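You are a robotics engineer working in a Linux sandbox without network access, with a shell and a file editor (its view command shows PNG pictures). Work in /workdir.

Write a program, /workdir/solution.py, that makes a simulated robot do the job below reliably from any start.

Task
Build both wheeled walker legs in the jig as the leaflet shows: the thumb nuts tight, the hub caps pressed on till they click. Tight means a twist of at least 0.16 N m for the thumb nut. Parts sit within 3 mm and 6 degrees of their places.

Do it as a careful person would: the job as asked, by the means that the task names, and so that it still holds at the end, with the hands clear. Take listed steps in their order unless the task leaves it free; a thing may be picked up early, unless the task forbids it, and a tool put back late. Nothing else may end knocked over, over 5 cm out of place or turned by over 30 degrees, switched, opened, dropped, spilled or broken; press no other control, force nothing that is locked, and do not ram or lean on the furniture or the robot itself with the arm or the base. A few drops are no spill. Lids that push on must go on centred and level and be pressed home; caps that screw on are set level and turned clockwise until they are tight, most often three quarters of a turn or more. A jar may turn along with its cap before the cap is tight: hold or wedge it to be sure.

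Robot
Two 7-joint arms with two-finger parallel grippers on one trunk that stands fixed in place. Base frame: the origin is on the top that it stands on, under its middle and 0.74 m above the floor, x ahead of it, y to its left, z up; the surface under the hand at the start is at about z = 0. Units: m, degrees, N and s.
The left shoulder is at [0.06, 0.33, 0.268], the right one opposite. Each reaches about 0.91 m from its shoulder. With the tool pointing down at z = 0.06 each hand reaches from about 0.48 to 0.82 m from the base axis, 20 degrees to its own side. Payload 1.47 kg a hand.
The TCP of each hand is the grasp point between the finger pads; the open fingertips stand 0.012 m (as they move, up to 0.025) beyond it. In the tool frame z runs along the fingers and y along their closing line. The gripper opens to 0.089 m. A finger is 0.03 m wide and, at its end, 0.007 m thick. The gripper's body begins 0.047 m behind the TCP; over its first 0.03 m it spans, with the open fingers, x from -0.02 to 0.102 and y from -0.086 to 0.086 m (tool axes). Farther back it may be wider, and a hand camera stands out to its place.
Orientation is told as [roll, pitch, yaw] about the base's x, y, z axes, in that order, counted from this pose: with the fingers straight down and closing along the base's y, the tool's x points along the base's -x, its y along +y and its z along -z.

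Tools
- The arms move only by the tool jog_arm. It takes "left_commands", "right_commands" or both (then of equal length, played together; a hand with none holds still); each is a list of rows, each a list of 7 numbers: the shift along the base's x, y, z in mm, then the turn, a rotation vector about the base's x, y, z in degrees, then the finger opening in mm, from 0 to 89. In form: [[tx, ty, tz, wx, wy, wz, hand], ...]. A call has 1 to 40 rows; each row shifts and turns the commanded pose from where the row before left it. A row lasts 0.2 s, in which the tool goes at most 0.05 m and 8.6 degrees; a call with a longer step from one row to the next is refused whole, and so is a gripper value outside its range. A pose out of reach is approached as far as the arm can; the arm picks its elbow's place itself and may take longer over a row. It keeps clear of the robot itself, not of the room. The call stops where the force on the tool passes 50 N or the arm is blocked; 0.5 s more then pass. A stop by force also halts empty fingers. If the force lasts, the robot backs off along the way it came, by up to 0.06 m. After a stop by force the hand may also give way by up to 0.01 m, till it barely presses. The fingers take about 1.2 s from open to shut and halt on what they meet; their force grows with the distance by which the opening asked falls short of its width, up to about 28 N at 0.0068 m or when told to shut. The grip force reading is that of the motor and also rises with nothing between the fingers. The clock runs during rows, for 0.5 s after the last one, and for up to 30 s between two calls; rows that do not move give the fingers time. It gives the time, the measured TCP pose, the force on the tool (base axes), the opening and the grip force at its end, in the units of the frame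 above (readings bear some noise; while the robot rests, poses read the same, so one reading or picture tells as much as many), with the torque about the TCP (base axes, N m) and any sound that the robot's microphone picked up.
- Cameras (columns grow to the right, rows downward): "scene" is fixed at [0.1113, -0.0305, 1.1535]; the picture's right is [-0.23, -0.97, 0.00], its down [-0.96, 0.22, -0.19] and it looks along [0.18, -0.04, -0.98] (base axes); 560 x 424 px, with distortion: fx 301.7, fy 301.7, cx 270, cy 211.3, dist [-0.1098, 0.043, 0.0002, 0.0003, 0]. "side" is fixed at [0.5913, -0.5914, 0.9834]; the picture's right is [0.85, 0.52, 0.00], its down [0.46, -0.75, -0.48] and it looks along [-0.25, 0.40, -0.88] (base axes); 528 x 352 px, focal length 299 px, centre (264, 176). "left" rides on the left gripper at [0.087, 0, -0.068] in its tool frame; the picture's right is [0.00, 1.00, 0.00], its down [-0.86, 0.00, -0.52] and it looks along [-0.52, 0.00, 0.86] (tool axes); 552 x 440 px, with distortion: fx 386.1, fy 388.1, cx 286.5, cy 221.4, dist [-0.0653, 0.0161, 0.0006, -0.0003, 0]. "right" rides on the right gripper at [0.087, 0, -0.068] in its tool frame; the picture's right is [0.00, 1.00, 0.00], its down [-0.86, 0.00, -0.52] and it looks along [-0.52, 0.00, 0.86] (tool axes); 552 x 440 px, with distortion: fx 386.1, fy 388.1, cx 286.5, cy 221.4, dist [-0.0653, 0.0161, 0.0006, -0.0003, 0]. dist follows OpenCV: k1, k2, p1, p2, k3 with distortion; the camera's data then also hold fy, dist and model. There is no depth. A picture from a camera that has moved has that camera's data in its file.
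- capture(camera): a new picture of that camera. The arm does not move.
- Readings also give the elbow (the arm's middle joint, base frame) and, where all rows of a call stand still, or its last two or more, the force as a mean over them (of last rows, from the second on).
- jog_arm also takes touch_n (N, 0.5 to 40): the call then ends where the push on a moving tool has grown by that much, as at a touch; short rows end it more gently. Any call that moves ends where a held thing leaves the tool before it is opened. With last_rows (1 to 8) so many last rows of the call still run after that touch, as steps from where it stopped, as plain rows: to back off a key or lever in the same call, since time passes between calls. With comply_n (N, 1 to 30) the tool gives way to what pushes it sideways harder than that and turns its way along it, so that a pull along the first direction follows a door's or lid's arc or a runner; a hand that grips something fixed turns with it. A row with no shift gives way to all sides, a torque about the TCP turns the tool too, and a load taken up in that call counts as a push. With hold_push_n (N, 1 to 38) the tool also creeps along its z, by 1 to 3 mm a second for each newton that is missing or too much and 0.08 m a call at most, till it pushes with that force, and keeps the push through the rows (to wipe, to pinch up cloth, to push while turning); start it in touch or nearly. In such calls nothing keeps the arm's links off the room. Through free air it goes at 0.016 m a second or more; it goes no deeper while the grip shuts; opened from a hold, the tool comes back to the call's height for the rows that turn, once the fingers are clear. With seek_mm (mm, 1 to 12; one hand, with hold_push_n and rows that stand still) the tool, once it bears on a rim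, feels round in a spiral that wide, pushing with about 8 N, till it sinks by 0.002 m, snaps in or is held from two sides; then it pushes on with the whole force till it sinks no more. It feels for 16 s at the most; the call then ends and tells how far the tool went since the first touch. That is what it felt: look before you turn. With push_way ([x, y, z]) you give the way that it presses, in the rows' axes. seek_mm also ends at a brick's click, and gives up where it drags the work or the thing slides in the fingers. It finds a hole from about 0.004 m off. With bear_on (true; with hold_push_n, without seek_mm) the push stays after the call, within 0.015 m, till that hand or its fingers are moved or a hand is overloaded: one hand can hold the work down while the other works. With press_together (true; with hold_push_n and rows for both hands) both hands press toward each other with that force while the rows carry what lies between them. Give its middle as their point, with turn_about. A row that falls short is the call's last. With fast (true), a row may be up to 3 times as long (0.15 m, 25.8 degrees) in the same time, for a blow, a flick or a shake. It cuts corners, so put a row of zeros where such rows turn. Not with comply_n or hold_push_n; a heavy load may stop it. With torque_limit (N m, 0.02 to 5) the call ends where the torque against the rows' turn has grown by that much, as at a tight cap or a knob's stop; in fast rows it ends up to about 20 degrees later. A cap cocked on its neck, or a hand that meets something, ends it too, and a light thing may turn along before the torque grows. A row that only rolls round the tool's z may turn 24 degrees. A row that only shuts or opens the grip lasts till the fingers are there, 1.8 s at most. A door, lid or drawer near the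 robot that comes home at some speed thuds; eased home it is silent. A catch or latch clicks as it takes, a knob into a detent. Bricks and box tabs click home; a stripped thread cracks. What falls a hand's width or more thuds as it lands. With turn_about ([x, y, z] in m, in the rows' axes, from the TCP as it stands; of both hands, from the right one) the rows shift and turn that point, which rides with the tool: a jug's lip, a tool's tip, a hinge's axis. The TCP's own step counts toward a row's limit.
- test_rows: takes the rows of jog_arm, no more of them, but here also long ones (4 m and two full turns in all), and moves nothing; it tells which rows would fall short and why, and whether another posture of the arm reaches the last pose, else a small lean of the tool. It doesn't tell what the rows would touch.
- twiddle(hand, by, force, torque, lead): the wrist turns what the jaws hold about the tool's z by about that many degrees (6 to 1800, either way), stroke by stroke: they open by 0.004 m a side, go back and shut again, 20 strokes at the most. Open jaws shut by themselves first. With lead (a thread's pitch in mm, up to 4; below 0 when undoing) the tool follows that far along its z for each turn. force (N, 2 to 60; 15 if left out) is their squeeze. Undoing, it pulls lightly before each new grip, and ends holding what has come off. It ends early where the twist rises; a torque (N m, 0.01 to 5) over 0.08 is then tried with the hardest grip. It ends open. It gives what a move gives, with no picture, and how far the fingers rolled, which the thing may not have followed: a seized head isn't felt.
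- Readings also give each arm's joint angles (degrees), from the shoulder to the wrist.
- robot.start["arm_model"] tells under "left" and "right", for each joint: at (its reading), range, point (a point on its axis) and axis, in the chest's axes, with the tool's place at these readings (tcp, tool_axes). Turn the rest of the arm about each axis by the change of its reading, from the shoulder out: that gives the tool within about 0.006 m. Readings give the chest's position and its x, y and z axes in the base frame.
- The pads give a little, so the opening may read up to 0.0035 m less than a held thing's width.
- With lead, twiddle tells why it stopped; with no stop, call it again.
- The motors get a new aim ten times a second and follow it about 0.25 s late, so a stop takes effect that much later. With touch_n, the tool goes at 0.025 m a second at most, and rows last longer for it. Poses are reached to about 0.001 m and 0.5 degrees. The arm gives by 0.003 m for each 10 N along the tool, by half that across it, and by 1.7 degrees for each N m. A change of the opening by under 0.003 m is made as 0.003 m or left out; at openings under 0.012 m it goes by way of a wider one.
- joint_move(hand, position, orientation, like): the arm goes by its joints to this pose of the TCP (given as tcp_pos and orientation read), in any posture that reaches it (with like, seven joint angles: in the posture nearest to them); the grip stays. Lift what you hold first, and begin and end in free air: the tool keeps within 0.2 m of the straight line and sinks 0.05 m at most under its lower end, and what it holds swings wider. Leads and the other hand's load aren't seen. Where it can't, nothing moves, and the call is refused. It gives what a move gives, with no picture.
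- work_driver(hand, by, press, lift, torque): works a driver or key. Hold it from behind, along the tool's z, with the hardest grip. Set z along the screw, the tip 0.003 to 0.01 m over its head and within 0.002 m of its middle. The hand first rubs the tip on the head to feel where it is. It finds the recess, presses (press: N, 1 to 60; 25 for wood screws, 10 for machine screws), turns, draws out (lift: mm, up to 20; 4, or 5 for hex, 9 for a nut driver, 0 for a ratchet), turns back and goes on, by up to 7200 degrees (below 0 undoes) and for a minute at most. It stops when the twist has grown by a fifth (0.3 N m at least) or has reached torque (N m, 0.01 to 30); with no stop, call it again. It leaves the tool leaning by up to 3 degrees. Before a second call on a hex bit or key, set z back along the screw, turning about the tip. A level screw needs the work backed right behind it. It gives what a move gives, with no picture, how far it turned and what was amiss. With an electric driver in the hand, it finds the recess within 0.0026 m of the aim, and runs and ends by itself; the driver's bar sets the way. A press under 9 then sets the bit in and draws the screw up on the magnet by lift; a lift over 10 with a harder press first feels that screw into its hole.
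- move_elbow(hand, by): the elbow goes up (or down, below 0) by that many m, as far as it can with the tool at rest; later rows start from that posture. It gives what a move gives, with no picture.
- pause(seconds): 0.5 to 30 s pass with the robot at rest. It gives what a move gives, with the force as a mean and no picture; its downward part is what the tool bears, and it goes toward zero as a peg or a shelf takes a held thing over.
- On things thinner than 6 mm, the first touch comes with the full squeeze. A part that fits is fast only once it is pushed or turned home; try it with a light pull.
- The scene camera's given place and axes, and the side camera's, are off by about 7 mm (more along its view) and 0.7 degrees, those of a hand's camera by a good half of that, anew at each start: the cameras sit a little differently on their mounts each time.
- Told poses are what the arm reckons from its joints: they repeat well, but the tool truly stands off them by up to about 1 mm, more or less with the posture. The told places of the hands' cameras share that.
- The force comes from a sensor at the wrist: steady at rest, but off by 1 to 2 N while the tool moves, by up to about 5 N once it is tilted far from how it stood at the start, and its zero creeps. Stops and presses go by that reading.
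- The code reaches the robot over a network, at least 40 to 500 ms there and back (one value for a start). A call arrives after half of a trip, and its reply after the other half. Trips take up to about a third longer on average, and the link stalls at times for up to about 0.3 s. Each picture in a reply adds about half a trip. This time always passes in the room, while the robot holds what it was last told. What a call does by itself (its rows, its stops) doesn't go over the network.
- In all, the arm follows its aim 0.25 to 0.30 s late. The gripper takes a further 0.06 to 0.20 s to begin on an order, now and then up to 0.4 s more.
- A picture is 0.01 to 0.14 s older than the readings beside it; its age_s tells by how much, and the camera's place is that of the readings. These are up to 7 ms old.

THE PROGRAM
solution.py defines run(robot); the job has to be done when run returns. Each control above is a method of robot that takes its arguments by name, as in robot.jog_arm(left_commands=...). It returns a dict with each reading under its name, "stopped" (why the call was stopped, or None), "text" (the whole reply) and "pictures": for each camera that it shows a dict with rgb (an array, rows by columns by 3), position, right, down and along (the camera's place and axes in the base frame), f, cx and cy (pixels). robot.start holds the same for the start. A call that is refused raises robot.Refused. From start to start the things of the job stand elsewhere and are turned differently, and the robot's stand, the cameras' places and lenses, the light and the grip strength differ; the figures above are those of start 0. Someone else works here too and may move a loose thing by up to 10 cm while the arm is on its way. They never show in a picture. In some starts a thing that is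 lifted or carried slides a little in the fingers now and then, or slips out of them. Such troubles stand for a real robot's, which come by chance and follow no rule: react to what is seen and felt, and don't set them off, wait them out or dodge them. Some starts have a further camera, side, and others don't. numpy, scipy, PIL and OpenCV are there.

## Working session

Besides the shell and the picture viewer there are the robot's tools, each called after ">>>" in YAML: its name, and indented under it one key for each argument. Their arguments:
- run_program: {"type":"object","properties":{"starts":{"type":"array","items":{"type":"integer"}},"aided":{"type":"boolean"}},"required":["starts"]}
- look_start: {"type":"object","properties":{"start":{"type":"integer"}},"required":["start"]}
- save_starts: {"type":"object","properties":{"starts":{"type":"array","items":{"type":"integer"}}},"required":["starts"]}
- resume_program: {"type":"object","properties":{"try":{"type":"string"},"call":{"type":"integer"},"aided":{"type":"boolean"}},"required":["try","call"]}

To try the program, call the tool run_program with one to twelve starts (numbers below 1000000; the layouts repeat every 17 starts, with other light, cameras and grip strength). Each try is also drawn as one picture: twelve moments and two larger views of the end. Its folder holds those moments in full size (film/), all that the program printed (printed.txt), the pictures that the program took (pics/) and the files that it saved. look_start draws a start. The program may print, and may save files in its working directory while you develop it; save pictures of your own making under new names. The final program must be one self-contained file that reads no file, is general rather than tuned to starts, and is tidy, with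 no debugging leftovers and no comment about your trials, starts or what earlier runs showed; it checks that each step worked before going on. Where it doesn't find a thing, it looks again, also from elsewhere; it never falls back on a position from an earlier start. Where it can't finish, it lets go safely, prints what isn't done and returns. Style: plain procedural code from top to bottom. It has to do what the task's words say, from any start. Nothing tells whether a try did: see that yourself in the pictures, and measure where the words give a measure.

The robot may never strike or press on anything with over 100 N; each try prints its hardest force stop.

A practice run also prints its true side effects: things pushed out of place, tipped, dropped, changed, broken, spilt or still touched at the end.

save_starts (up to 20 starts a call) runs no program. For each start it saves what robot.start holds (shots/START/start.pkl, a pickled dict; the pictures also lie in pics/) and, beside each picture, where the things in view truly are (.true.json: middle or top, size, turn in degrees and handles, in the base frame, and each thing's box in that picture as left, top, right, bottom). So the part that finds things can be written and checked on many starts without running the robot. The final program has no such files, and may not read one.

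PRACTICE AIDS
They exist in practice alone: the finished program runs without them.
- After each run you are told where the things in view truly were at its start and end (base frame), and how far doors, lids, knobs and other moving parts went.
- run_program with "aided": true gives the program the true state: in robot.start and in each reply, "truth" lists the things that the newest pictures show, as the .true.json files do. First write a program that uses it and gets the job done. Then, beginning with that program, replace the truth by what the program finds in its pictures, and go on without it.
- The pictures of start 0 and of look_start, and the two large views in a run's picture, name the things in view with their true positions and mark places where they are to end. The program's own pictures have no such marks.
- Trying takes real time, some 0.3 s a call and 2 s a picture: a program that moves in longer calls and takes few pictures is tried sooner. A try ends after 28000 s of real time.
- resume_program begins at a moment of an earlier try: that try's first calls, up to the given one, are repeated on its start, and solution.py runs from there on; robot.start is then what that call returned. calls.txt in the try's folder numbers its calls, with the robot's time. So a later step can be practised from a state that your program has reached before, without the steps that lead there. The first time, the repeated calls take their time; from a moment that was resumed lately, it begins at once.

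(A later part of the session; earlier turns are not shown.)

```bash
cd /workdir && cat src/b_arm.py
```

```text
# ---------------------------------------------------------------- the arms' shape

SHOULDER = {hand: np.array([0.06, 0.33 * SIDE[hand], 0.268]) for hand in HANDS}
SIGNS = {"left": np.array([-1.0, 1, -1, 1, -1, 1, -1]), "right": np.ones(7)}
LINK_STEP = np.array([[0, 0, 0], [0, 0, 0], [0, 0, 0.293], [0.0525, 0, 0],
                      [-0.0775, 0, 0.3425], [0, 0, 0], [-0.076, 0, 0.097]])
LOW = np.array([-175.0, -116, -175, -3, -175, -95, -175])
HIGH = np.array([175.0, 118, 175, 181, 175, 178, 175])

# Link, two ends and radius, for the right arm; the left one is its mirror image.
CAPSULES = [
    (0, (0, 0, -0.24), (0, 0, -0.06), 0.064), (0, (0, -0.012, 0), (0, 0, 0), 0.060),
    (1, (0, 0.078, 0), (0, 0.072, 0.13), 0.054), (1, (0, 0, 0.13), (0, 0, 0.23), 0.056),
    (2, (0, 0, -0.06), (0.0525, 0.025, 0), 0.054),
    (3, (0, 0.025, 0), (0, -0.074, 0), 0.052), (3, (0, -0.074, 0), (-0.0775, -0.068, 0.085), 0.050),
    (3, (-0.0775, 0, 0.085), (-0.0775, 0, 0.18), 0.050),
    (4, (0, -0.02, -0.14), (0, -0.062, -0.07), 0.034), (4, (0, -0.062, -0.07), (0, -0.06, 0), 0.034),
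    (5, (0, -0.05, 0), (0, 0.018, 0), 0.046), (5, (0, 0.01, 0), (-0.076, 0, -0.015), 0.046),
    (5, (-0.076, 0, -0.015), (-0.076, 0, 0.11), 0.044),
]
# The mast of the overhead camera, between the arms.
MAST = [((0, 0, 0.02), (0, 0, 0.05), 0.050), ((0.01, 0, 0.097), (-0.085, 0, 0.097), 0.034),
        ((0.03, -0.014, 0.098), (0.064, -0.014, 0.098), 0.011), ((0.03, 0.014, 0.098), (0.064, 0.014, 0.098), 0.011),
        ((0, 0, 0.10), (-0.17, 0, 0.76), 0.028), ((-0.12, -0.04, 0.81), (-0.12, 0.04, 0.81), 0.065)]


def chain(a, b, radius):
    """Balls (x, y, z, radius) that fill a capsule."""
    a, b = np.array(a, float), np.array(b, float)
    count = 2 + int(np.linalg.norm(b - a) / (0.8 * radius))
    return [(*(a + (b - a) * t), radius) for t in np.linspace(0, 1, count)]


LINK_BALLS = np.array([(link, *ball) for link, *capsule in CAPSULES for ball in chain(*capsule)])
MAST_BALLS = np.array([ball for capsule in MAST for ball in chain(*capsule)])


def tip_depth(opening):
    """How far the fingertips stand beyond the TCP."""
    return float(np.interp(opening, [0, 0.008, 0.018, 0.036, 0.046, 0.060, 0.075, 0.089],
                           [0.0242, 0.0249, 0.0253, 0.0245, 0.0233, 0.0210, 0.0173, 0.0121]))


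def gripper_balls(opening):
    """The fingers, the gripper's body and its camera as balls in the tool frame."""
    tip, half = tip_depth(opening), opening / 2
    balls = [(0.093, 0, -0.085, 0.026), (0.095, 0, -0.105, 0.024), (0.055, 0, -0.11, 0.020),
             (-0.045, 0, -0.11, 0.034)]
    for s in (-1, 1):
        balls += [(x, s * (half + 0.0035), tip - back, 0.0045)
                  for x in (-0.011, 0, 0.011) for back in (0.0045, 0.013)]
        balls += [(x, s * (half + 0.006), tip - back, 0.009) for x in (-0.007, 0.007) for back in (0.026, 0.040)]
        balls += [(0, s * (half + 0.016), tip - 0.056, 0.018), (0, s * (0.040 + 0.3 * opening), -0.062, 0.021),
                  (0, s * 0.02, -0.071, 0.024), (0, s * 0.045, -0.09, 0.025), (0, s * 0.02, -0.11, 0.040)]
    return np.array(balls)


def link_frames(hand, joints):
    """Origins and axes of the seven links and the tool, for each row of joint angles."""
    q = np.radians(np.atleast_2d(joints)) * SIGNS[hand]
    p, R = np.tile(SHOULDER[hand], (len(q), 1)), np.tile(np.eye(3), (len(q), 1, 1))
    origins, axes = np.empty((len(q), 8, 3)), np.empty((len(q), 8, 3, 3))
    for i in range(7):
        p = p + R @ LINK_STEP[i]
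        c, s = np.cos(q[:, i, None]), np.sin(q[:, i, None])
        x, y, z = R[:, :, 0], R[:, :, 1], R[:, :, 2]
        R = np.stack([c * x - s * z, y, s * x + c * z] if i % 2 else [c * x + s * y, c * y - s * x, z], 2)
        origins[:, i], axes[:, i] = p, R
    origins[:, 7], axes[:, 7] = p + 0.1498 * R[:, :, 2], R * [-1, -1, 1]
    return origins, axes


def jacobian(hand, origins, axes):
    pivots = np.stack([axes[:, i, :, 1 if i % 2 else 2] for i in range(7)], 1) * SIGNS[hand][:, None]
    return np.concatenate([np.cross(pivots, origins[:, 7:] - origins[:, :7]), 0.25 * pivots], 2).transpose(0, 2, 1)


def solve_joints(hand, p, R, seeds, rounds=25):
    """Joint angles for tool poses, each near its seed, and which of them were found."""
    q = np.array(np.atleast_2d(seeds), float)
    for k in range(rounds + 1):
        origins, axes = link_frames(hand, q)
        twist = Rotation.from_matrix(R @ axes[:, 7].transpose(0, 2, 1)).as_rotvec()
        error = np.hstack([p - origins[:, 7], 0.25 * twist])
        size = np.linalg.norm(error, axis=1)
        if k == rounds or size.max() < 1e-5:
            break
        J = jacobian(hand, origins, axes)
        damping = (1e-6 + 0.05 * size[:, None, None] ** 2) * np.eye(6)
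        step = J.transpose(0, 2, 1) @ np.linalg.solve(J @ J.transpose(0, 2, 1) + damping, error[:, :, None])
        q += np.degrees(step[:, :, 0])
        q[:, ::2] = wrap(q[:, ::2])
        q[:, 1::2] = np.clip(q[:, 1::2], LOW[1::2], HIGH[1::2])
    return q, (size < 3e-4) & (q >= LOW).all(1) & (q <= HIGH).all(1)


def part_balls(kind):
    """A part as balls in its own axes."""
    if kind == "leg":
        return np.array(chain((-0.12, 0, 0.014), (0.12, 0, 0.014), 0.018)
                        + chain((AXLE_X, 0, 0.04), (AXLE_X, 0, 0.085), 0.008))
    if kind == "wheel":
        return np.array([(*p, 0.016) for p in circle(0.0465, 0.016, 16)] + [(0, 0, 0.02, 0.02)])
    return np.array([(0, 0, PARTS[kind].height / 2, PARTS[kind].radius)])


def laden(hand):
    return world.grip is not None and world.grip.hand == hand


def arm_balls(hand, joints, with_load=True):
    """Centres, radii and link numbers of the balls that cover an arm and what it holds."""
    origins, axes = link_frames(hand, joints)
    tool = gripper_balls(world.opening[hand])
    if with_load and laden(hand):
        load = part_balls(world.grip.thing.kind)
        tool = np.vstack([tool, np.c_[load[:, :3] @ world.grip.axes.T + world.grip.at, load[:, 3]]])
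    link = np.r_[LINK_BALLS[:, 0], np.full(len(tool), 7)].astype(int)
    local = np.vstack([LINK_BALLS[:, 1:4] * [1, SIGNS[hand][0], 1], tool[:, :3]])
    centres = origins[:, link] + np.einsum("nbij,bj->nbi", axes[:, link], local)
    return centres, np.r_[LINK_BALLS[:, 4], tool[:, 3]], link


# ---------------------------------------------------------------- keeping clear

def ball_gap(centres, radii, others, other_radii):
    """For each set of balls, the least gap to the other balls."""
    a, b = centres.astype(np.float32), others.astype(np.float32)
    square = (a * a).sum(-1)[..., :, None] + (b * b).sum(-1)[..., None, :] - 2 * a @ np.swapaxes(b, -1, -2)
    return ((np.sqrt(np.maximum(square, 0)) - other_radii.astype(np.float32)).min(-1) - radii).min(-1)


def room_gap(centres, radii):
    """For each set of balls, the least gap to the walls, the leaflet and the mast."""
    from_jig = centres - world.jig.p
    gap = np.minimum(TABLE_SIDE - np.abs(from_jig[..., 1]), TABLE_FAR - from_jig[..., 0])
    x, y, z = np.moveaxis(seen_from(world.leaflet, centres), -1, 0)
    over, beside = np.maximum(0.5 * z - 0.866 * x, z - 0.27), np.abs(y) - world.leaflet.half_width
    leaflet = np.hypot(np.maximum(over, 0), np.maximum(beside, 0)) + np.minimum(np.maximum(over, beside), 0)
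    gap = (np.minimum(gap, leaflet) - radii).min(-1)
    return np.minimum(gap, ball_gap(centres, radii, MAST_BALLS[:, :3], MAST_BALLS[:, 3]))


def footprints(things):
    """Rows of x, y, yaw, half length, half width, corner radius and top for what stands on the table."""
    jig = world.jig
    rows = [(*jig.p[:2], jig.yaw, *PLATE[:2], 0, PLATE[2])]
    rows += [(*on_thing(jig, (x, y, 0))[:2], jig.yaw, 0.024, 0.028, 0, 0.026)
             for x in (-0.123, 0.123) for y in (-POCKET_Y, POCKET_Y)]
    for thing in things:
        x, y, z = thing.p
        if thing.kind == "board":
            rows.append((x, y, thing.yaw, 0.085, 0.0275, 0, 0.012))
            rows += [(*on_thing(thing, (k * PEG_PITCH, 0, 0))[:2], 0, 0, 0, 0.004, 0.026) for k in (-1, 0, 1)]
        elif thing.kind == "leg":
            rows.append((x, y, thing.yaw, 0.135, 0.016, 0, z + 0.028))
            rows.append((*on_thing(thing, (AXLE_X, 0, 0))[:2], 0, 0, 0, 0.004, z + AXLE_TOP))
        else:
            rows.append((x, y, 0, 0, 0, PARTS[thing.kind].radius, z + PARTS[thing.kind].height))
    return np.array(rows)


def table_gap(centres, radii, prints):
    """For each set of balls, the least gap to the footprints."""
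    dx, dy = centres[..., 0, None] - prints[:, 0], centres[..., 1, None] - prints[:, 1]
    c, s = np.cos(np.radians(prints[:, 2])), np.sin(np.radians(prints[:, 2]))
    u, v = np.abs(c * dx + s * dy) - prints[:, 3], np.abs(c * dy - s * dx) - prints[:, 4]
    aside = np.hypot(np.maximum(u, 0), np.maximum(v, 0)) + np.minimum(np.maximum(u, v), 0) - prints[:, 5]
    over = centres[..., 2, None] - prints[:, 6]
    gap = np.hypot(np.maximum(aside, 0), np.maximum(over, 0)) + np.minimum(np.maximum(aside, over), 0)
    return (gap.min(-1) - radii).min(-1)


def arm_gap(hand, joints, others=(), aloft=False):
    """For each posture, the least gap to the room, to itself and to the other arm in the given postures.

    With aloft its load counts too, and the whole hand has to stay above all that stands on the table.
    """
    centres, radii, link = arm_balls(hand, joints, with_load=aloft)
    moving = np.arange(len(link)) > np.flatnonzero(link == 0)[-3]
    gap = room_gap(centres[:, moving], radii[moving])
    for near, far in ((link <= 1, link >= 4), (link == 2, link >= 5), ((link == 3) | (link == 4), link == 7)):
        own = ball_gap(centres[:, near], radii[near], centres[:, far], radii[far])
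        gap = np.minimum(gap, 2 * own + 0.012)
    high = (link >= 2) & ((link < 5) | aloft)
    gap = np.minimum(gap, (centres[:, high, 2] - radii[high]).min(1) - 0.108)
    theirs, their_radii, their_link = arm_balls(OTHER[hand], others if len(others) else np.zeros(7))
    fixed = (their_link == 0) | (len(others) > 0)
    for posture in theirs:
        gap = np.minimum(gap, ball_gap(centres, radii, posture[fixed], their_radii[fixed]))
    return gap


# ---------------------------------------------------------------- readings and straight moves

def tool_axes(yaw, tilt=0.0):
    """Tool axes with the fingers down, tilted about their closing line and then turned."""
    return Rotation.from_euler("yz", [tilt, yaw], degrees=True).as_matrix() @ DOWN


def tcp(hand):
    return np.array(world.now[hand + "_tcp_pos"], float)


def axes_of(hand):
    return Rotation.from_euler("xyz", world.now[hand + "_orientation"], degrees=True).as_matrix() @ DOWN


def joints_of(hand):
    return np.array(world.now[hand + "_joint angles"], float)


def width_of(hand):
    return float(world.now[hand + "_gripper_width"])


def force_on(hand):
    return np.array(world.now[hand + "_wrist_force"], float)


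def holds(hand, kind):
    return -0.004 < width_of(hand) - PARTS[kind].width < 0.003


def call(name, **arguments):
    """Makes a call of the robot, keeps its readings and sees that what is held is still there."""
    world.now = getattr(world.robot, name)(**arguments)
    world.heard += str(world.now.get("heard") or "")
    grip = world.grip
    if grip and ("left the tool" in str(world.now["stopped"]) or not holds(grip.hand, grip.thing.kind)):
        raise Dropped
    return world.now


def jog(hand, rows, **options):
    """Plays rows of (shift, turn); tells why it stopped, if it did."""
    commands = [[float(v) for v in (*shift * 1000, *twist, world.opening[hand] * 1000)] for shift, twist in rows]
    return call("jog_arm", **{hand + "_commands": commands}, **options)["stopped"]


def rolls(degrees):
    """Rows that turn the tool clockwise about the vertical."""
    count = 1 + int(abs(degrees) / 23)
    return [(STILL, -UP * degrees / count) for _ in range(count)]


def twist_to(hand, R):
    return Rotation.from_matrix(R @ axes_of(hand).T).as_rotvec(degrees=True)


def move_by(hand, shift, twist, step, **options):
    count = int(np.clip(np.ceil(max(np.linalg.norm(shift) / step, np.linalg.norm(twist) / 6)), 1, 40))
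    return jog(hand, [(shift / count, twist / count)] * count, **options)


def glide(hand, p, R=None, step=0.025, **options):
    """Moves the tool along a straight line."""
    return move_by(hand, p - tcp(hand), STILL if R is None else twist_to(hand, R), step, **options)


def lower(hand, z, step, force):
    """Lowers the tool until it meets something; tells whether it got down to z."""
    return not glide(hand, at_height(tcp(hand), z), step=step, touch_n=force)


def set_fingers(hand, opening):
    world.opening[hand] = float(np.clip(opening, 0, 0.089))
    if abs(width_of(hand) - world.opening[hand]) > 0.0015:
        jog(hand, [(STILL, STILL)])


def rise(hand, z=HOVER):
    if tcp(hand)[2] < z - 0.001:
        glide(hand, at_height(tcp(hand), z))


# ---------------------------------------------------------------- choosing postures and ways

def slack_of(joints, wrist_room=16):
    """For each posture, how far it is from the joints' limits; the last joint needs more room."""
    return (np.minimum(joints - LOW, HIGH - joints) - np.eye(7)[6] * wrist_room).min(1)


def choose_posture(hand, poses, top=None, rolling=0, backing=0.0):
    """The best of the tool poses (position, axes, penalty), and the joint angles to reach it with.

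    With top, the arm is to come straight down on the pose from that height, and the angles are those up there.
    The tool is to have room to roll by so many degrees either way, and to back away from its camera by so much.
    Poses that the present step has already visited count as worse, so that a second try differs from the first.
    """
    places, turns, penalties = (np.array(column) for column in zip(*poses))
    for p, R in world.visited[hand]:
        alike = (np.linalg.norm(places - p, axis=1) < 0.015) & (np.einsum("nij,ij->n", turns, R) > 2.7)
        penalties = penalties + 3 * alike
    now, rng = joints_of(hand), world.rng
    pick = rng.integers(len(poses), size=420)
    seeds = rng.uniform(LOW, HIGH, (len(pick), 7))
    seeds[:300] = now + rng.normal(size=(300, 7)) * [35, 20, 35, 20, 35, 20, 100]
    seeds[150:300, 4] += 180 * rng.integers(2, size=150)
    best = None
    for spread in (14.0, 6.0, 0.0):
        q, found = solve_joints(hand, places[pick], turns[pick], seeds)
        q, pick = q[found], pick[found]
        if not len(q):
            break
        passed, smooth = [q], np.ones(len(q), bool)
        lift = UP * np.maximum((top or 0) - places[pick, 2:], 0)
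        back = -backing * turns[pick, :, 0]
        for shift in [0.3 * lift] + [0.68 * lift + back] * (backing > 0) + [0.65 * lift, lift] if top else ():
            q, found = solve_joints(hand, places[pick] + shift, turns[pick], q, 6)
            smooth &= found & (np.abs(q - passed[-1]).max(1) < 35)
            passed.append(q)
        rolled = [passed[0] + np.eye(7)[6] * angle for angle in (-30, 30) if rolling]
        gap = np.min([arm_gap(hand, posture) for posture in passed + rolled], 0)
        slack = np.min([slack_of(posture, 16 + min(rolling, 90)) for posture in passed], 0)
        ease = np.min([np.linalg.svd(jacobian(hand, *link_frames(hand, posture)), compute_uv=False)[:, -1]
                       for posture in passed], 0)
        cost = (penalties[pick] + (np.abs(q - now) * [1, 1, 1, 0.5, 0.7, 0.5, 0.2]).sum(1) / 150
                + 8 * np.clip(1 - gap / 0.055, 0, None) ** 2 + 3 * np.clip(1 - slack / 20, 0, None) ** 2
                + 4 * np.clip(1 - ease / 0.09, 0, None) ** 2 + 3 * (q[:, 5] < 0) + (q[:, 2] / 80) ** 2)
        fits = smooth & (gap > 0.012) & (slack > 4) & (ease > 0.02) & (arm_gap(hand, q, aloft=True) > 0.006)
        for barred in world.barred[hand]:
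            fits &= np.abs(q - barred)[:, :5].max(1) > 30
        order = np.argsort(cost + 50 * ~fits)[:12]
        if fits[order[0]] and (best is None or cost[order[0]] < best.cost):
            k = order[0]
            best = SimpleNamespace(hand=hand, cost=cost[k], joints=q[k], p=places[pick[k]], R=turns[pick[k]],
                                   backing=backing)
        parents = rng.choice(order, 110)
        seeds = q[parents] + rng.normal(size=(110, 7)) * spread
        pick = np.where(rng.random(110) < 0.3, rng.integers(len(poses), size=110), pick[parents])
    return best


def between(a, b):
    return np.linspace(a, b, 2 + int(np.abs(b - a).max() / 3))


def find_way(hand, goal, others):
    """Postures that lead from the present one to the goal, with straight joint moves between them."""
    start = joints_of(hand)
    ends = arm_gap(hand, [start, goal], others, aloft=True)
    lean = 110 if not laden(hand) else 40 if start[5] * goal[5] > 0 and abs(start[4] - goal[4]) < 150 else 90
    upright = min(np.cos(np.radians(lean)), -link_frames(hand, [start, goal])[1][:, 7, 2, 2].max() - 0.05)

    def free(q, margin):
        from_ends = np.stack([np.abs(q - end).max(1) for end in (start, goal)], 1)
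        needed = np.minimum(margin, (ends - 0.003 + from_ends * 0.0004).min(1))
        return (arm_gap(hand, q, others, aloft=True) > needed) & (-link_frames(hand, q)[1][:, 7, 2, 2] > upright)

    if free(between(start, goal), 0.028).all():
        return [start, goal]
    for margin, spread in ((0.028, 25), (0.022, 45), (0.014, 70)):
        nodes = start + world.rng.random((700, 1)) * (goal - start)
        nodes += world.rng.normal(size=(700, 7)) * spread * world.rng.uniform(0.3, 1.2, (700, 1))
        origins, axes = link_frames(hand, nodes[:350])
        yaws = np.degrees(np.arctan2(-axes[:, 7, 1, 0], -axes[:, 7, 0, 0]))
        places = np.maximum(origins[:, 7], [-1, -1, HOVER + 0.02])
        nodes[:350] = solve_joints(hand, places, np.array([tool_axes(yaw) for yaw in yaws]), nodes[:350], 10)[0]
        nodes = nodes[((nodes > LOW + 5) & (nodes < HIGH - 5)).all(1)]
        nodes = np.vstack([start, goal, nodes[free(nodes, margin + 0.006)][:160]])
        lengths = np.linalg.norm((nodes[:, None] - nodes) * [1, 1, 1, 0.8, 0.6, 0.6, 0.3], axis=2) + 15
        checked = set()
        for _ in range(250):
            before = dijkstra(lengths, indices=0, return_predecessors=True)[1]
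            if before[1] < 0:
                break
            way = [1]
            while way[0] != 0:
                way.insert(0, before[way[0]])
            for a, b in zip(way, way[1:]):
                if (a, b) not in checked and not free(between(nodes[a], nodes[b]), margin).all():
                    lengths[a, b] = lengths[b, a] = 0
                    break
                checked.add((a, b))
            else:
                return list(nodes[way])
    return None


def swing(hand, a, b):
    """Takes the arm by its joints from one posture to another, in halves where the robot refuses the whole."""
    origins, axes = link_frames(hand, b)
    angles = Rotation.from_matrix(axes[0, 7] @ DOWN).as_euler("xyz", degrees=True)
    try:
        reply = call("joint_move", hand=hand, position=origins[0, 7].tolist(), orientation=angles.tolist(),
                     like=b.tolist())
    except world.robot.Refused:
        log("REFUSED", hand, np.round(a), np.round(b))
        return np.abs(b - a).max() > 12 and swing(hand, a, (a + b) / 2) and swing(hand, (a + b) / 2, b)
    log("OFF", hand, np.round(b), joints_of(hand), reply["stopped"], when=reply["stopped"] or np.abs(joints_of(hand) - b).max() > 15)
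    return not reply["stopped"] and np.abs(joints_of(hand) - b).max() < 25


def follow(hand, way):
    """Takes the arm along a way, in pieces over which the tool goes nearly straight."""
    for a, b in zip(way, way[1:]):
        path = link_frames(hand, np.linspace(a, b, 21))[0][:, 7]
        bow = np.linalg.norm(path - np.linspace(path[0], path[-1], 21), axis=1).max()
        sag = min(path[0, 2], path[-1, 2]) - path[:, 2].min()
        stops = np.linspace(a, b, 2 + int(max(bow / 0.13, sag / 0.03)))
        if not all(swing(hand, *piece) for piece in zip(stops, stops[1:])):
            return False
    return True


def make_room(hand, busy):
    """Parks an arm where it is clear of the other arm's postures."""
    rng, now = world.rng, joints_of(hand)
    rise(hand)
    places = rng.uniform([0.15, 0.12, 0.22], [0.62, 0.62, 0.45], (500, 3)) * [1, SIDE[hand], 1]
    turns = np.array([tool_axes(yaw) for yaw in rng.uniform(-180, 180, 500)])
    q, found = solve_joints(hand, places, turns, now + rng.normal(size=(500, 7)) * [40, 20, 40, 20, 30, 20, 20])
    q = q[found & ((q > LOW + 12) & (q < HIGH - 12)).all(1)]
    q = q[arm_gap(hand, q, aloft=True) > 0.03]
    centres, radii, link = arm_balls(hand, q)
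    theirs, their_radii, _ = arm_balls(OTHER[hand], busy)
    moving = link > 0
    away = np.min([ball_gap(centres[:, moving], radii[moving], posture, their_radii) for posture in theirs], 0)
    cost = (np.abs(q - now)[:, :6].sum(1) / 200 + 8 * np.clip(1 - away / 0.16, 0, None) ** 2
            + 3 * np.clip(1 - arm_gap(hand, q) / 0.06, 0, None))
    for goal in q[np.argsort(cost)[:4]]:
        way = find_way(hand, goal, [joints_of(OTHER[hand])])
        if way and follow(hand, way):
            return True
    return False


def travel(plan, rolling=0):
    """Brings the arm into a planned posture, with the other arm out of its way and of a roll by so many degrees."""
    hand, other = plan.hand, OTHER[plan.hand]
    world.visited[hand].append((plan.p, plan.R))
    rise(hand)
    for _ in range(3):
        way = find_way(hand, plan.joints, ())
        if way is None:
            break
        below = solve_joints(hand, plan.p, plan.R, plan.joints)[0]
        rolled = [below + np.eye(7)[6] * angle for angle in range(-rolling, rolling, 30)]
        busy = np.vstack([between(a, b)[::4] for a, b in zip(way, way[1:])] + rolled + [plan.joints, below])
        centres, radii, _ = arm_balls(hand, busy)
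        theirs, their_radii, link = arm_balls(other, joints_of(other))
        if ball_gap(centres, radii, theirs[0, link > 0], their_radii[link > 0]).min() < 0.07:
            make_room(other, busy)
        way = find_way(hand, plan.joints, [joints_of(other)])
        if way and arm_gap(hand, busy[-2:], [joints_of(other)]).min() > 0.008 and follow(hand, way):
            return True
    world.barred[hand].append(plan.joints)
    return False
```

```bash
cd /workdir && cat src/c_vision.py
```

```text
# ---------------------------------------------------------------- pictures

CAMERA_AT = np.array([0.0866, 0.0, -0.068])
CAMERA_AXES = np.array([[0, -0.8562, -0.5166], [1, 0, 0], [0, -0.5166, 0.8562]])
CAMERA_AXES /= np.linalg.norm(CAMERA_AXES, axis=0)

# Weights on the logarithms of red, green and blue.
RED, YELLOW, BLUE = np.array([1.0, -1, 0]), np.array([0.5, 0.5, -1]), np.array([-1.0, 0, 1])
PINK, BRIGHT, WHITE = np.array([0.5, -1, 0.5]), np.ones(3) / 3, np.array([0.0, 0, 1])


def circle(radius, z, count=40):
    a = np.arange(count) * 2 * np.pi / count
    return np.c_[radius * np.cos(a), radius * np.sin(a), np.full(count, z)]


def lathe(*rings):
    return np.vstack([circle(radius, z) for radius, z in rings])


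def box(x0, x1, y0, y1, z0, z1):
    return np.array([[x, y, z] for x in (x0, x1) for y in (y0, y1) for z in (z0, z1)], float)


def jig_blocks():
    """The corners of the twelve red blocks, each with its lead-in towards the leg."""
    def block(inner, sign, a, b, order):
        profile = [(0, 0.012), (0.0108, 0.012), (0.0108, 0.0258), (0.0028, 0.0258), (0, 0.0219)]
        return np.array([[inner + sign * u, w, z] for u, z in profile for w in (a, b)])[:, order]

    blocks = []
    for y in (-POCKET_Y, POCKET_Y):
        for s in (-1, 1):
            blocks.append(block(y + s * 0.0169, s, -0.1296, -0.0999, [1, 0, 2]))
            blocks.append(block(y + s * 0.0149, s, 0.1113, 0.1329, [1, 0, 2]))
        blocks.append(block(-0.1357, -1, y - 0.0119, y + 0.0119, [0, 1, 2]))
        blocks.append(block(0.1360, 1, y - 0.0098, y + 0.0098, [0, 1, 2]))
    return blocks


# Each look is a list of convex shapes, with the tint that is stronger inside than outside.
LOOKS = {
    "jig": [(box(-PLATE[0], PLATE[0], -PLATE[1], PLATE[1], 0, PLATE[2]), -BLUE)] + [(b, RED) for b in jig_blocks()],
    "leg": [(circle(0.0034, 0.0266, 16) + [x, 0, 0], -BRIGHT) for x in HOLES_X],
    "spacer": [(lathe((0.0079, 0), (0.0079, 0.012)), None), (circle(0.0079, 0.012), None),
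               (circle(0.0045, 0.012), -BRIGHT)],
    "bearing": [(circle(0.0093, 0.007), RED), (circle(0.0064, 0.007), -RED)],
    "wheel": [(circle(0.0506, 0.0248, 80), -BRIGHT), (circle(0.005, 0.0305), -BRIGHT)],
    "nut": [(lathe((0.0128, 0.003), (0.0128, 0.0126)), YELLOW), (circle(0.0041, 0.0126), -BRIGHT)],
    "cap": [(lathe((0.023, 0), (0.0229, 0.0224), (0.0219, 0.024)), BLUE)],
    "board": [(box(-0.085, 0.085, -0.0275, 0.0275, 0, 0.012), -BLUE)],
    "leaflet": [(np.array([[x, y, z] for x, z in ((0, 0.004), (0.150, 0.265)) for y in (-0.21, 0.21)]), BRIGHT)],
}


def project(view, points):
    """The pixels of points in the base frame."""
    local = (np.asarray(points) - view.p) @ view.R
    depth = np.maximum(local[..., 2], 1e-3)
    x, y, k = np.clip(local[..., 0] / depth, -3, 3), np.clip(local[..., 1] / depth, -3, 3), view.dist
    r2 = x * x + y * y
    gain = 1 + r2 * (k[0] + r2 * k[1])
    return view.centre + view.focal * np.stack([x * gain + 2 * k[2] * x * y + k[3] * (r2 + 2 * x * x),
                                                y * gain + k[2] * (r2 + 2 * y * y) + 2 * k[3] * x * y], -1)


def pixels(image, uv, outside=0.0):
    uv = np.asarray(uv, np.float32)
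    grid = uv if uv.ndim == 3 else uv.reshape(1, -1, 2)
    values = cv2.remap(image, grid[..., 0], grid[..., 1], cv2.INTER_LINEAR, borderValue=(outside,) * 3)
    return values if uv.ndim == 3 else values[0]


def mounted(view, mount):
    """The view with its camera placed on the tool by the given correction."""
    return SimpleNamespace(**{**vars(view), "p": view.tool_p + view.tool_R @ (CAMERA_AT + mount[:3]),
                              "R": view.tool_R @ CAMERA_AXES @ turn(mount[3:])})


def arm_shapes(view):
    """The mast and the arms as convex shapes, but for the hand that carries the camera."""
    balls = [MAST_BALLS[(np.linalg.norm(MAST_BALLS[:, :3] - view.p, axis=1) > 0.2) | (view.camera in HANDS)]]
    for arm in HANDS:
        centres, radii, link = arm_balls(arm, joints_of(arm), with_load=False)
        balls.append(np.c_[centres[0], radii][(link < 5) | (arm != view.camera)])
    sphere = lathe((0.55, -0.9), (0.9, -0.55), (1.05, 0), (0.9, 0.55), (0.55, 0.9))[::3]
    return [ball[:3] + sphere * ball[3] for ball in np.vstack(balls)]


def finger_shapes(view):
    half, tip = width_of(view.camera) / 2, tip_depth(width_of(view.camera))
    return [box(-0.0175, 0.0175, s * (half - 0.002), s * (half + reach), tip + back, tip + front) @ view.tool_R.T
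            + view.tool_p for s in (-1, 1)
            for reach, front, back in ((0.009, 0.002, -0.02), (0.015, -0.016, -0.045), (0.04, -0.034, -0.06))]


def mask(view, shapes):
    """1 where none of the shapes stands in the picture's way."""
    clear = np.zeros(view.rgb.shape[:2], np.uint8)
    clear[3:-3, 3:-3] = 1
    for shape in shapes:
        shape = shape[(shape - view.p) @ view.R[:, 2] > 0.02]
        if len(shape) > 3:
            cv2.fillConvexPoly(clear, cv2.convexHull(project(view, shape).round().astype(np.int32)), 0)
    return clear.astype(np.float32)


def make_view(picture, camera, close=False):
    """A picture with its camera's place, taken at the present readings; of close things, only fingers hide any."""
    axes = Rotation.from_matrix(np.array([picture["right"], picture["down"], picture["along"]], float).T)
    view = SimpleNamespace(
        rgb=cv2.GaussianBlur(np.asarray(picture["rgb"], np.float32), (0, 0), 0.6), camera=camera,
        p=np.array(picture["position"], float), R=axes.as_matrix(),
        focal=np.array([picture["f"], picture.get("fy", picture["f"])]),
        centre=np.array([picture["cx"], picture["cy"]]), dist=np.array(picture.get("dist", np.zeros(5))))
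    if camera in HANDS:
        view.tool_p, view.tool_R = tcp(camera), view.R @ CAMERA_AXES.T
        view = mounted(view, world.mount[camera])
    view.clear = mask(view, (finger_shapes(view) if camera in HANDS else []) + ([] if close else arm_shapes(view)))
    return view


def look(camera, close=False):
    call("pause", seconds=0.5)
    return make_view(world.robot.capture(camera=camera)["pictures"][camera], camera, close)


# ---------------------------------------------------------------- fitting outlines to edges

def outline(view, corners):
    """Points along a convex shape's outline, as weights on its corners, and their outward normals."""
    uv = project(view, corners)
    first = cv2.convexHull(uv.astype(np.float32), returnPoints=False)[:, 0]
    second = np.roll(first, -1)
    sides = uv[second] - uv[first]
    lengths = np.linalg.norm(sides, axis=1) + 1e-9
    ends = np.cumsum(lengths)
    along = np.linspace(0, ends[-1], int(np.clip(ends[-1] / 2.5, 16, 120)), endpoint=False)
    side = np.minimum(np.searchsorted(ends, along, "right"), len(first) - 1)
    share = ((ends[side] - along) / lengths[side])[:, None]
    pick = np.eye(len(corners))
    weights = share * pick[first[side]] + (1 - share) * pick[second[side]]
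    return weights, np.c_[sides[side, 1], -sides[side, 0]] / lengths[side, None]


def find_edges(view, uv, normals, tint, reach):
    """Where the tint falls off along each normal, in pixels; by how much; and whether that is in view."""
    steps = np.arange(-reach - 2, reach + 2.01, 0.5)
    line = uv[:, None] + steps[:, None] * normals[:, None]
    rgb = pixels(view.rgb, line)
    log = np.log(rgb + 4)
    fall = log[:, 2:-6] - log[:, 6:-2]
    fall = np.linalg.norm(fall, axis=2) if tint is None else fall @ tint
    best = np.argmax(fall * (1 - 0.4 * (steps[4:-4] / reach) ** 2), 1)
    rows = np.arange(len(uv))
    across = rgb[rows[:, None], best[:, None] + np.arange(9)]
    jump = across[:, 0] - across[:, -1]
    inside = np.einsum("nkc,nc->nk", across - across[:, -1:], jump) / (np.sum(jump * jump, 1)[:, None] + 1e-6)
    offsets = steps[best] + 0.5 * (np.clip(inside, 0, 1).sum(1) - 0.5)
    return offsets, fall[rows, best], pixels(view.clear, line).min(1) > 0.99


def fit(scene, start, spread, reaches):
    """Fits numbers so that the shapes which scene(numbers) lists as (view, corners, tint) lie on their edges.

    Gives the numbers, and for each shape the share of its outline that is in view and the share found there.
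    """
    start, spread = np.array(start, float), np.array(spread, float)
    x = start.copy()
    for reach in reaches:
        marks, in_view = [], []
        for view, corners, tint in scene(x):
            weights, normals = outline(view, corners)
            uv = project(view, weights @ corners)
            offsets, strength, seen = find_edges(view, uv, normals, tint, reach)
            keep = seen & (strength > 0.07)
            marks.append((weights[keep], normals[keep], (uv + offsets[:, None] * normals)[keep]))
            in_view.append((seen.mean(), max(seen.sum(), 1)))

        def misses(numbers):
            return [np.sum((project(view, weights @ corners) - edges) * normals, 1) if len(edges) else np.zeros(0)
                    for (view, corners, _), (weights, normals, edges) in zip(scene(numbers), marks)]

        miss = np.concatenate(misses(x))
        slopes = np.array([np.concatenate(misses(x + 1e-3 * nudge)) - miss for nudge in np.diag(spread)]).T * 1e3
        step = np.zeros(len(x))
        for _ in range(6):
            trust = 4 / (1 + ((miss + slopes @ step) / (0.22 * reach)) ** 2)
            step = -np.linalg.solve(slopes.T @ (slopes * trust[:, None]) + np.eye(len(x)),
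                                    slopes.T @ (trust * miss) + (x - start) / spread)
        x = x + spread * step
    found = [np.sum(np.abs(miss) < 0.9) / count for miss, (_, count) in zip(misses(x), in_view)]
    return x, np.array([share for share, _ in in_view]), np.array(found)


def refine(views, thing, shapes=None, reaches=(8, 4, 2.5, 2), rise_spread=1e-6):
    """The thing fitted to the views, with the share of its outline that was found as its match."""
    shapes = LOOKS[thing.kind] if shapes is None else shapes

    def scene(x):
        placed = [(corners @ spin(x[3]).T + x[:3], tint) for corners, tint in shapes]
        return [(view, corners, tint) for view in views for corners, tint in placed]

    turned = thing.kind in ("jig", "leg", "board", "leaflet")
    x, seen, found = fit(scene, [*thing.p, thing.yaw], [0.005, 0.005, rise_spread, 3 if turned else 1e-6], reaches)
    fitted = new_thing(thing.kind, x[:3], x[3])
    fitted.seen, fitted.match = seen.mean(), float(seen @ found / max(seen.sum(), 1e-6))
    return fitted
```

```bash
cd /workdir && cat src/d_find.py
```

```text
# ---------------------------------------------------------------- spotting things in a picture

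CELL = 0.0015


def ring_probes(inner, outer, tint, scale, count=12):
    return [(a[:2], b[:2], tint / scale) for a, b in zip(circle(inner, 0, count), circle(outer, 0, count))]


def border_probes(half_x, half_y, margin, tint, scale):
    probes = []
    for s in (-1, 1):
        probes += [((x, s * (half_y - margin)), (x, s * (half_y + margin)), tint / scale)
                   for x in np.linspace(margin - half_x, half_x - margin, 6)]
        probes += [((s * (half_x - margin), y), (s * (half_x + margin), y), tint / scale)
                   for y in np.linspace(margin - half_y, half_y - margin, 4)]
    return probes


def leg_probes():
    holes = [((x, 0), (x + s * 0.009, 0), -BRIGHT / 0.5) for x in HOLES_X for s in (-1, 1)]
    return holes + [((x, s * 0.007), (x, s * 0.034), -BRIGHT / 0.3) for x in (-0.128, -0.102, 0.122) for s in (-1, 1)]


def jig_probes():
    middles = [block.mean(0)[:2] for block in jig_blocks()]
    blocks = [(m, (np.sign(m[0]) * 0.085, m[1]), RED / 0.35) for m in middles]
    return border_probes(*PLATE[:2], 0.014, -BLUE, 0.35) + 2 * blocks


# The height at which a thing is sought, its possible yaws, and pairs of points of which the first has more of a tint.
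PROBES = {
    "jig": (0.020, np.arange(-16, 17, 2), jig_probes()),
    "board": (0.012, np.arange(0, 180, 5), border_probes(0.085, 0.0275, 0.009, -BLUE, 0.5)),
    "leg": (0.0266, np.arange(0, 360, 3), leg_probes()),
    "wheel": (0.025, [0], ring_probes(0.042, 0.056, -BRIGHT, 0.5, 24)),
    "cap": (0.022, [0], ring_probes(0.015, 0.040, BLUE, 0.5)),
    "nut": (0.011, [0], ring_probes(0.009, 0.022, YELLOW, 0.5) + ring_probes(0, 0.009, -BRIGHT, 0.4, 4)),
    "bearing": (0.007, [0], ring_probes(0.0078, 0.0145, PINK, 0.15) + ring_probes(0.0078, 0.002, PINK, 0.15, 8)),
    "spacer": (0.012, [0], ring_probes(0.006, 0.014, WHITE, 0.2) + ring_probes(0.006, 0, WHITE, 0.4, 6)),
}


def in_plain_view(view, points):
    """Whether points are in the picture, near enough, not seen at a flat angle and not behind the robot."""
    rays = points - view.p
    distance = np.linalg.norm(rays, axis=-1)
    steep = (-rays[..., 2] > 0.55 * distance) & (rays @ view.R[:, 2] > 0.6 * distance)
    return steep & (pixels(view.clear, project(view, points)) > 0.99)


def spot(view, kind, foot=0.0, least=0.6, area=None):
    """Places in a picture that look like a kind of thing standing at a height, best first.

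    area is the (lowest, highest) x and y of the thing's middle; else all that the camera sees is searched.
    """
    height, yaws, probes = PROBES[kind]
    margin = int(max(np.linalg.norm(point) for probe in probes for point in probe[:2]) / CELL) + 2
    if area is None:
        coarse = np.dstack([*np.mgrid[-0.3:1.0:0.02, -1.0:1.0:0.02], np.full((65, 100), foot + height)])
        seen = coarse[in_plain_view(view, coarse)][:, :2]
        if not len(seen):
            return []
        area = seen.min(0) - 0.02, seen.max(0) + 0.02
    xs, ys = (low + CELL * np.arange(-margin, margin + (high - low) / CELL) for low, high in zip(*area))
    points = np.dstack([*np.meshgrid(xs, ys, indexing="ij"), np.full((len(xs), len(ys)), foot + height)])
    log = np.log(pixels(view.rgb, project(view, points)) + 4)
    plain = in_plain_view(view, points)
    tints = {tuple(tint): np.where(plain, log @ tint, np.nan).astype(np.float32) for _, _, tint in probes}

    def shifted(tint, point, yaw):
        i, j = margin + np.round(spin(yaw)[:2, :2] @ point / CELL).astype(int)
        return tints[tuple(tint)][i:i + len(xs) - 2 * margin, j:j + len(ys) - 2 * margin]

    best = np.zeros((len(xs) - 2 * margin, len(ys) - 2 * margin), np.float32)
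    best_yaw = best.copy()
    for yaw in yaws:
        total, count = np.zeros_like(best), np.zeros_like(best)
        for inside, outside, tint in probes:
            contrast = np.clip(shifted(tint, inside, yaw) - shifted(tint, outside, yaw), -1, 1)
            known = contrast == contrast
            np.add(total, contrast, out=total, where=known)
            count += known
        score = cv2.GaussianBlur(total / np.maximum(count, (0.4 if kind == "jig" else 0.9) * len(probes)), (0, 0), 0.7)
        best_yaw[score > best], best = yaw, np.maximum(best, score)
    things = []
    while best.max() > least and len(things) < 6:
        i, j = np.unravel_index(np.argmax(best), best.shape)
        things.append(new_thing(kind, (xs[i + margin], ys[j + margin], foot), best_yaw[i, j]))
        things[-1].score = float(best[i, j])
        cv2.circle(best, (int(j), int(i)), int(0.6 * margin), 0, -1)
    return things


def spot_jig(views):
    """The jig, from the picture that shows it best."""
    area = [0.1, -0.4], [0.7, 0.4]
    seen = [(jig.score + 0.1 * (view.camera in HANDS), k, jig)
            for k, view in enumerate(views) for jig in spot(view, "jig", least=0.8, area=area)[:1]]
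    if not seen:
        return None
    _, k, jig = max(seen)
    if views[k].camera in HANDS:
        jig = refine(views[k:k + 1], jig, reaches=(12, 8, 4, 2.5), rise_spread=0.006)
    return new_thing("jig", at_height(jig.p, 0), jig.yaw)


# ---------------------------------------------------------------- knowing where things lie

def loose(kind):
    return [thing for thing in world.things if thing.kind == kind and not thing.built]


def missing(kind):
    return PARTS[kind].count - sum(thing.kind == kind for thing in world.things)


def over_jig(points, margin=0.0):
    return (np.abs(seen_from(world.jig, points)[..., :2]) < PLATE[:2] + margin).all(-1)


def on_table(points, margin=0.0):
    """Whether points lie over the table, and not over the leaflet or the robot's feet."""
    x, y, _ = np.moveaxis(points - world.jig.p, -1, 0)
    inside = (x > TABLE_NEAR + margin) & (x < TABLE_FAR - margin) & (np.abs(y) < TABLE_SIDE - margin)
    u, v, _ = np.moveaxis(seen_from(world.leaflet, points), -1, 0)
    inside &= (u < -margin) | (np.abs(v) > 0.21 + margin)
    for foot, radius in ((SHOULDER["left"], 0.06), (SHOULDER["right"], 0.06), (np.zeros(3), 0.04)):
        inside &= np.linalg.norm((points - foot)[..., :2], axis=-1) > radius + margin
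    return inside


def behind_leaflet(view, points):
    """Whether the leaflet stands between the camera and points."""
    way = view.p + np.linspace(0.3, 1, 15).reshape(-1, *[1] * np.ndim(points)) * (points - view.p)
    x, y, z = np.moveaxis(seen_from(world.leaflet, way), -1, 0)
    return ((np.abs(y) < 0.215) & (z < 0.27) & (0.5 * z < 0.866 * x + 0.005)).any(0)


def rim_of(thing, margin=0.0):
    """Points round a thing, at its top."""
    part, half = PARTS[thing.kind], {"leg": 0.12, "board": 0.06}.get(thing.kind, 0)
    ring = circle(part.radius + margin, part.height, 12)
    return on_thing(thing, ring + np.sign(ring) * [half, 0, 0])


def shows(view, thing):
    rim = rim_of(thing, 0.006)
    return in_plain_view(view, rim).all() and not behind_leaflet(view, rim).any()


def leg_agrees(view, leg, stations_needed):
    """Whether a leg's tube is plain next to the axle and has its holes beyond, which only holds one way round."""
    stations = [[(x + along, 0, 0.0266) for along in (-0.007, 0, 0.007)] for x in (-0.065, -0.040, *HOLES_X)]
    points = on_thing(leg, stations)
    before, at, after = np.log(pixels(view.rgb, project(view, points)) + 4).mean(2).T
    seen, dark = in_plain_view(view, points).all(1), np.minimum(before, after) - at
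    rough = np.sum((np.abs(before - after) + np.maximum(dark, 0))[:2][seen[:2]])
    return seen[:stations_needed].all() and rough < 0.4 and (dark[2:][seen[2:]] > 0.3).all()


def still_there(view, fitted):
    return fitted.match > 0.45 and (fitted.kind != "leg" or leg_agrees(view, fitted, 0))


def sightings(view, kind, foot, area=None):
    """The things of a kind that a hand's picture shows beyond doubt."""
    things = []
    for guess in spot(view, kind, foot, 0.6 if kind == "leg" else 0.72, area):
        if not on_table(guess.p) or behind_leaflet(view, guess.p):
            continue
        if kind == "leg":
            turned = new_thing(kind, on_thing(guess, (2 * HOLES_X[2], 0, 0)), guess.yaw + 180)
            fits = [refine([view], way) for way in (guess, turned)]
            fits = [leg for leg in fits if leg.match > 0.8 and leg_agrees(view, leg, 5)]
        else:
            fits = [refine([view], guess)]
        things += [thing for thing in fits if thing.match > (0.7 if kind == "spacer" else 0.6) and thing.seen > 0.55
                   and all(apart(thing.p, other.p) > 0.01 for other in things)][:1]
    return things


def support(p):
    """The height of the table, or of the jig or a board, at a place."""
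    on_board = any((np.abs(seen_from(board, p)[:2]) < (0.085, 0.0275)).all() for board in loose("board"))
    return PLATE[2] if on_board or over_jig(p) else 0.0


def strays(view, kind):
    """Small things of a kind that lie anywhere and are not known yet."""
    known = [thing.p + UP * PARTS[thing.kind].height / 2 for thing in world.things
             if thing.kind not in ("board", "leg") and (thing.built or thing.kind != "wheel")]
    found = []
    for foot in (PLATE[2], 0.0):
        for thing in sightings(view, kind, foot):
            middle = thing.p + UP * PARTS[kind].height / 2
            ray = (middle - view.p) / np.linalg.norm(middle - view.p)
            if support(thing.p) == foot and all(np.linalg.norm(np.cross(p - middle, ray)) > 0.012 for p in known):
                known.append(middle)
                found.append(thing)
    return sorted(found, key=lambda thing: -thing.match)


def forget(thing):
    world.things.remove(thing)
    world.lost_at[thing.kind] = thing.p


def notice(view, but=None):
    """Brings the list of things up to date with a hand's picture, but for the kind that the hand holds."""
    for kind in ("board", "leg", "wheel", "cap", "nut", "bearing", "spacer"):
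        if kind == but or (not loose(kind) and missing(kind) == 0):
            continue
        if kind in ("bearing", "spacer"):
            pegs = [on_thing(board, (k * PEG_PITCH, 0, PEG_SEAT)) for board in loose("board") for k in (-1, 0, 1)]
            fresh = [thing for peg in pegs
                     for thing in sightings(view, kind, PEG_SEAT, (peg[:2] - 0.008, peg[:2] + 0.008))[:1]]
        else:
            fresh = [thing for thing in sightings(view, kind, 0.0) if not over_jig(thing.p)]
        alike = loose("bearing") if kind == "spacer" else []
        fresh, unseen = [thing for thing in fresh if all(apart(thing.p, other.p) > 0.01 for other in alike)], []
        for thing in loose(kind):
            world.things.remove(thing)
            if any(apart(thing.p, other.p) < 1.8 * PARTS[kind].radius for other in fresh + alike):
                continue
            if not shows(view, thing):
                unseen.append(thing)
            elif still_there(view, again := refine([view], thing)):
                fresh.append(again)
            else:
                world.lost_at[kind] = thing.p
        unseen.sort(key=lambda thing: -min((apart(thing.p, other.p) for other in fresh), default=0))
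        world.things += (sorted(fresh, key=lambda thing: -thing.match) + unseen)[:missing(kind)]
        if kind in world.lost_at and kind not in ("board", "leg", "wheel") and missing(kind) > 0:
            world.things += strays(view, kind)[:missing(kind)]


# ---------------------------------------------------------------- looking round

def best_plan(hands, poses, **options):
    plans = [choose_posture(hand, poses, **options) for hand in hands]
    return min((plan for plan in plans if plan), key=lambda plan: plan.cost, default=None)


def find_jig(views):
    """The jig from the first views or, failing that, from new ones with the hands raised and turned."""
    for degrees in (50, 50, -150, -50, 0):
        jig = spot_jig(views)
        if jig:
            return jig
        for hand in HANDS:
            jog(hand, [(UP * 0.025, STILL)] + rolls(degrees), touch_n=8)
        views = [look(camera) for camera in (*HANDS, "scene")]
    raise Stuck("the jig cannot be found")


def tour(hand):
    """Views of the jig from all round: high ones from well to the side of it, and low ones."""
    views = []
    set_fingers(hand, 0.089)
    for z, yaw, aside in ((HOVER, 0, 0.11), (HOVER, 90, -0.11), (HOVER, 180, 0.11), (HOVER, 270, -0.11),
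                          (0.09, 300, 0), (0.09, 180, 0), (0.09, 60, 0)):
        poses = [(on_thing(world.jig, (x, y, z)) + tool_axes(yaw + more)[:, 1] * aside * share, tool_axes(yaw + more),
                  20 * abs(x + 0.04) + abs(more) / 15 + 6 * (1 - share))
                 for x in (-0.04, -0.01, 0.02) for y in (-0.02, 0.02) for more in range(-30, 31, 15)
                 for share in (1, 0.6)]
        plan = choose_posture(hand, poses, top=HOVER)
        if plan and travel(plan) and not glide(hand, plan.p, plan.R, step=0.012):
            views.append(look(hand))
    rise(hand)
    if len(views) < 3:
        raise Stuck(f"the {hand} hand cannot look at the jig")
    return views


def calibrate(views):
    """Finds how each camera sits on its hand and where the jig stands, which each arm reckons a little differently."""
    def scene(x):
        own, shapes = dict(zip(HANDS, x[:16].reshape(2, 8))), []
        for view in views:
            moved, place = mounted(view, own[view.camera][:6]), at_height(own[view.camera][6:], 0)
            shapes += [(moved, corners @ spin(x[16]).T + place, tint) for corners, tint in LOOKS["jig"]]
        return shapes

    start = 2 * [*np.zeros(6), *world.jig.p[:2]] + [world.jig.yaw]
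    x, seen, found = fit(scene, start, 2 * ([0.006] * 3 + [0.012] * 3 + [0.006] * 2) + [1.0], (20, 14, 9, 5, 3, 2, 2))
    log("calibrated", mm(x[6:8]), mm(x[14:16]), round(x[16], 2), round(seen @ found / seen.sum(), 2), len(views))
    if seen @ found < 0.6 * seen.sum():
        raise Stuck("the cameras' views do not fit the jig")
    world.mount = {"left": x[:6], "right": x[8:14]}
    world.jig = new_thing("jig", at_height((x[6:8] + x[14:16]) / 2, 0), x[16])


def find_leaflet():
    """Looks at the leaflet behind the jig, which until then counts as wide enough to cover any place of it."""
    middle = on_thing(world.leaflet, (0.1, 0, 0.13))
    for _ in range(3):
        poses = []
        for p in on_thing(world.jig, world.rng.uniform([-0.15, -0.15, 0.26], [0.0, 0.15, 0.42], (60, 3))):
            x, y, z = middle - p
            R = tool_axes(np.degrees(np.arctan2(y, x)), 24 - np.degrees(np.arctan2(np.hypot(x, y), -z)))
            poses.append((p, R, 10 * abs(y) + 30 * max(0.4 - np.hypot(x, z), 0)))
        plan = best_plan(HANDS, poses)
        if plan and travel(plan):
            view = look(plan.hand)
            guesses = [new_thing("leaflet", on_thing(world.jig, (x, y, 0)))
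                       for x in (0.175, 0.195) for y in np.arange(-0.1, 0.11, 0.02)]
            leaflet = max((refine([view], guess, reaches=(14, 8, 4, 2.5)) for guess in guesses),
                          key=lambda fitted: fitted.match * fitted.seen)
            log("leaflet", mm(leaflet.p), round(leaflet.yaw, 1), round(leaflet.match, 2), round(leaflet.seen, 2))
            if leaflet.match * leaflet.seen > 0.66:
                world.leaflet, leaflet.half_width = leaflet, 0.222
                return


def survey(kinds, views, near=None):
    """Looks at the parts of the table that the views show least, until no thing of these kinds is missing."""
    grid = np.dstack([*np.mgrid[-0.42:0.4:0.03, -0.6:0.61:0.03], np.zeros((28, 41))]).reshape(-1, 3) + world.jig.p
    grid = grid[on_table(grid, 0.01)]
    if near is None:
        x, y, _ = (grid - world.jig.p).T
        likely = np.exp(-(x / 0.3) ** 4 - (y / 0.55) ** 4) * ~over_jig(grid) + 0.01
    else:
        likely = np.exp(-np.sum((grid - near)[:, :2] ** 2, 1) / 0.15 ** 2) + 0.02
    stands = [(at_height(p, z), tool_axes(yaw)) for p in grid[::7] for z in (0.22, 0.29) for yaw in range(0, 360, 30)]
    aims = np.array([p - R[:, 0] * 0.3 * (p[2] - 0.15) for p, R in stands])
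    covers = np.exp(-(np.sum((aims[:, None] - grid)[..., :2] ** 2, 2) / 0.15 ** 2) ** 2)
    for _ in range(22):
        sought = [kind for kind in kinds if missing(kind) > 0]
        if not sought:
            return
        ring = circle(0.09 if {"leg", "board", "wheel"} & set(sought) else 0.03, 0.02, 8) + grid[:, None]
        times = sum((in_plain_view(view, ring) & ~behind_leaflet(view, ring)).all(1) for view in views)
        gain = covers @ (likely * 0.1 ** times)
        gain /= gain.max()
        plan = None
        for least in (0.75, 0.45, 0.2):
            good = np.flatnonzero(gain > least)
            plan = plan or best_plan(HANDS, [(*stands[k], 8 * (1 - gain[k])) for k in good])
        if plan is None:
            return
        likely = likely * (1 - 0.5 * np.exp(-np.sum((grid - plan.p)[:, :2] ** 2, 1) / 0.12 ** 2))
        set_fingers(plan.hand, 0.089)
        if travel(plan):
            views.append(look(plan.hand))
            notice(views[-1])
```

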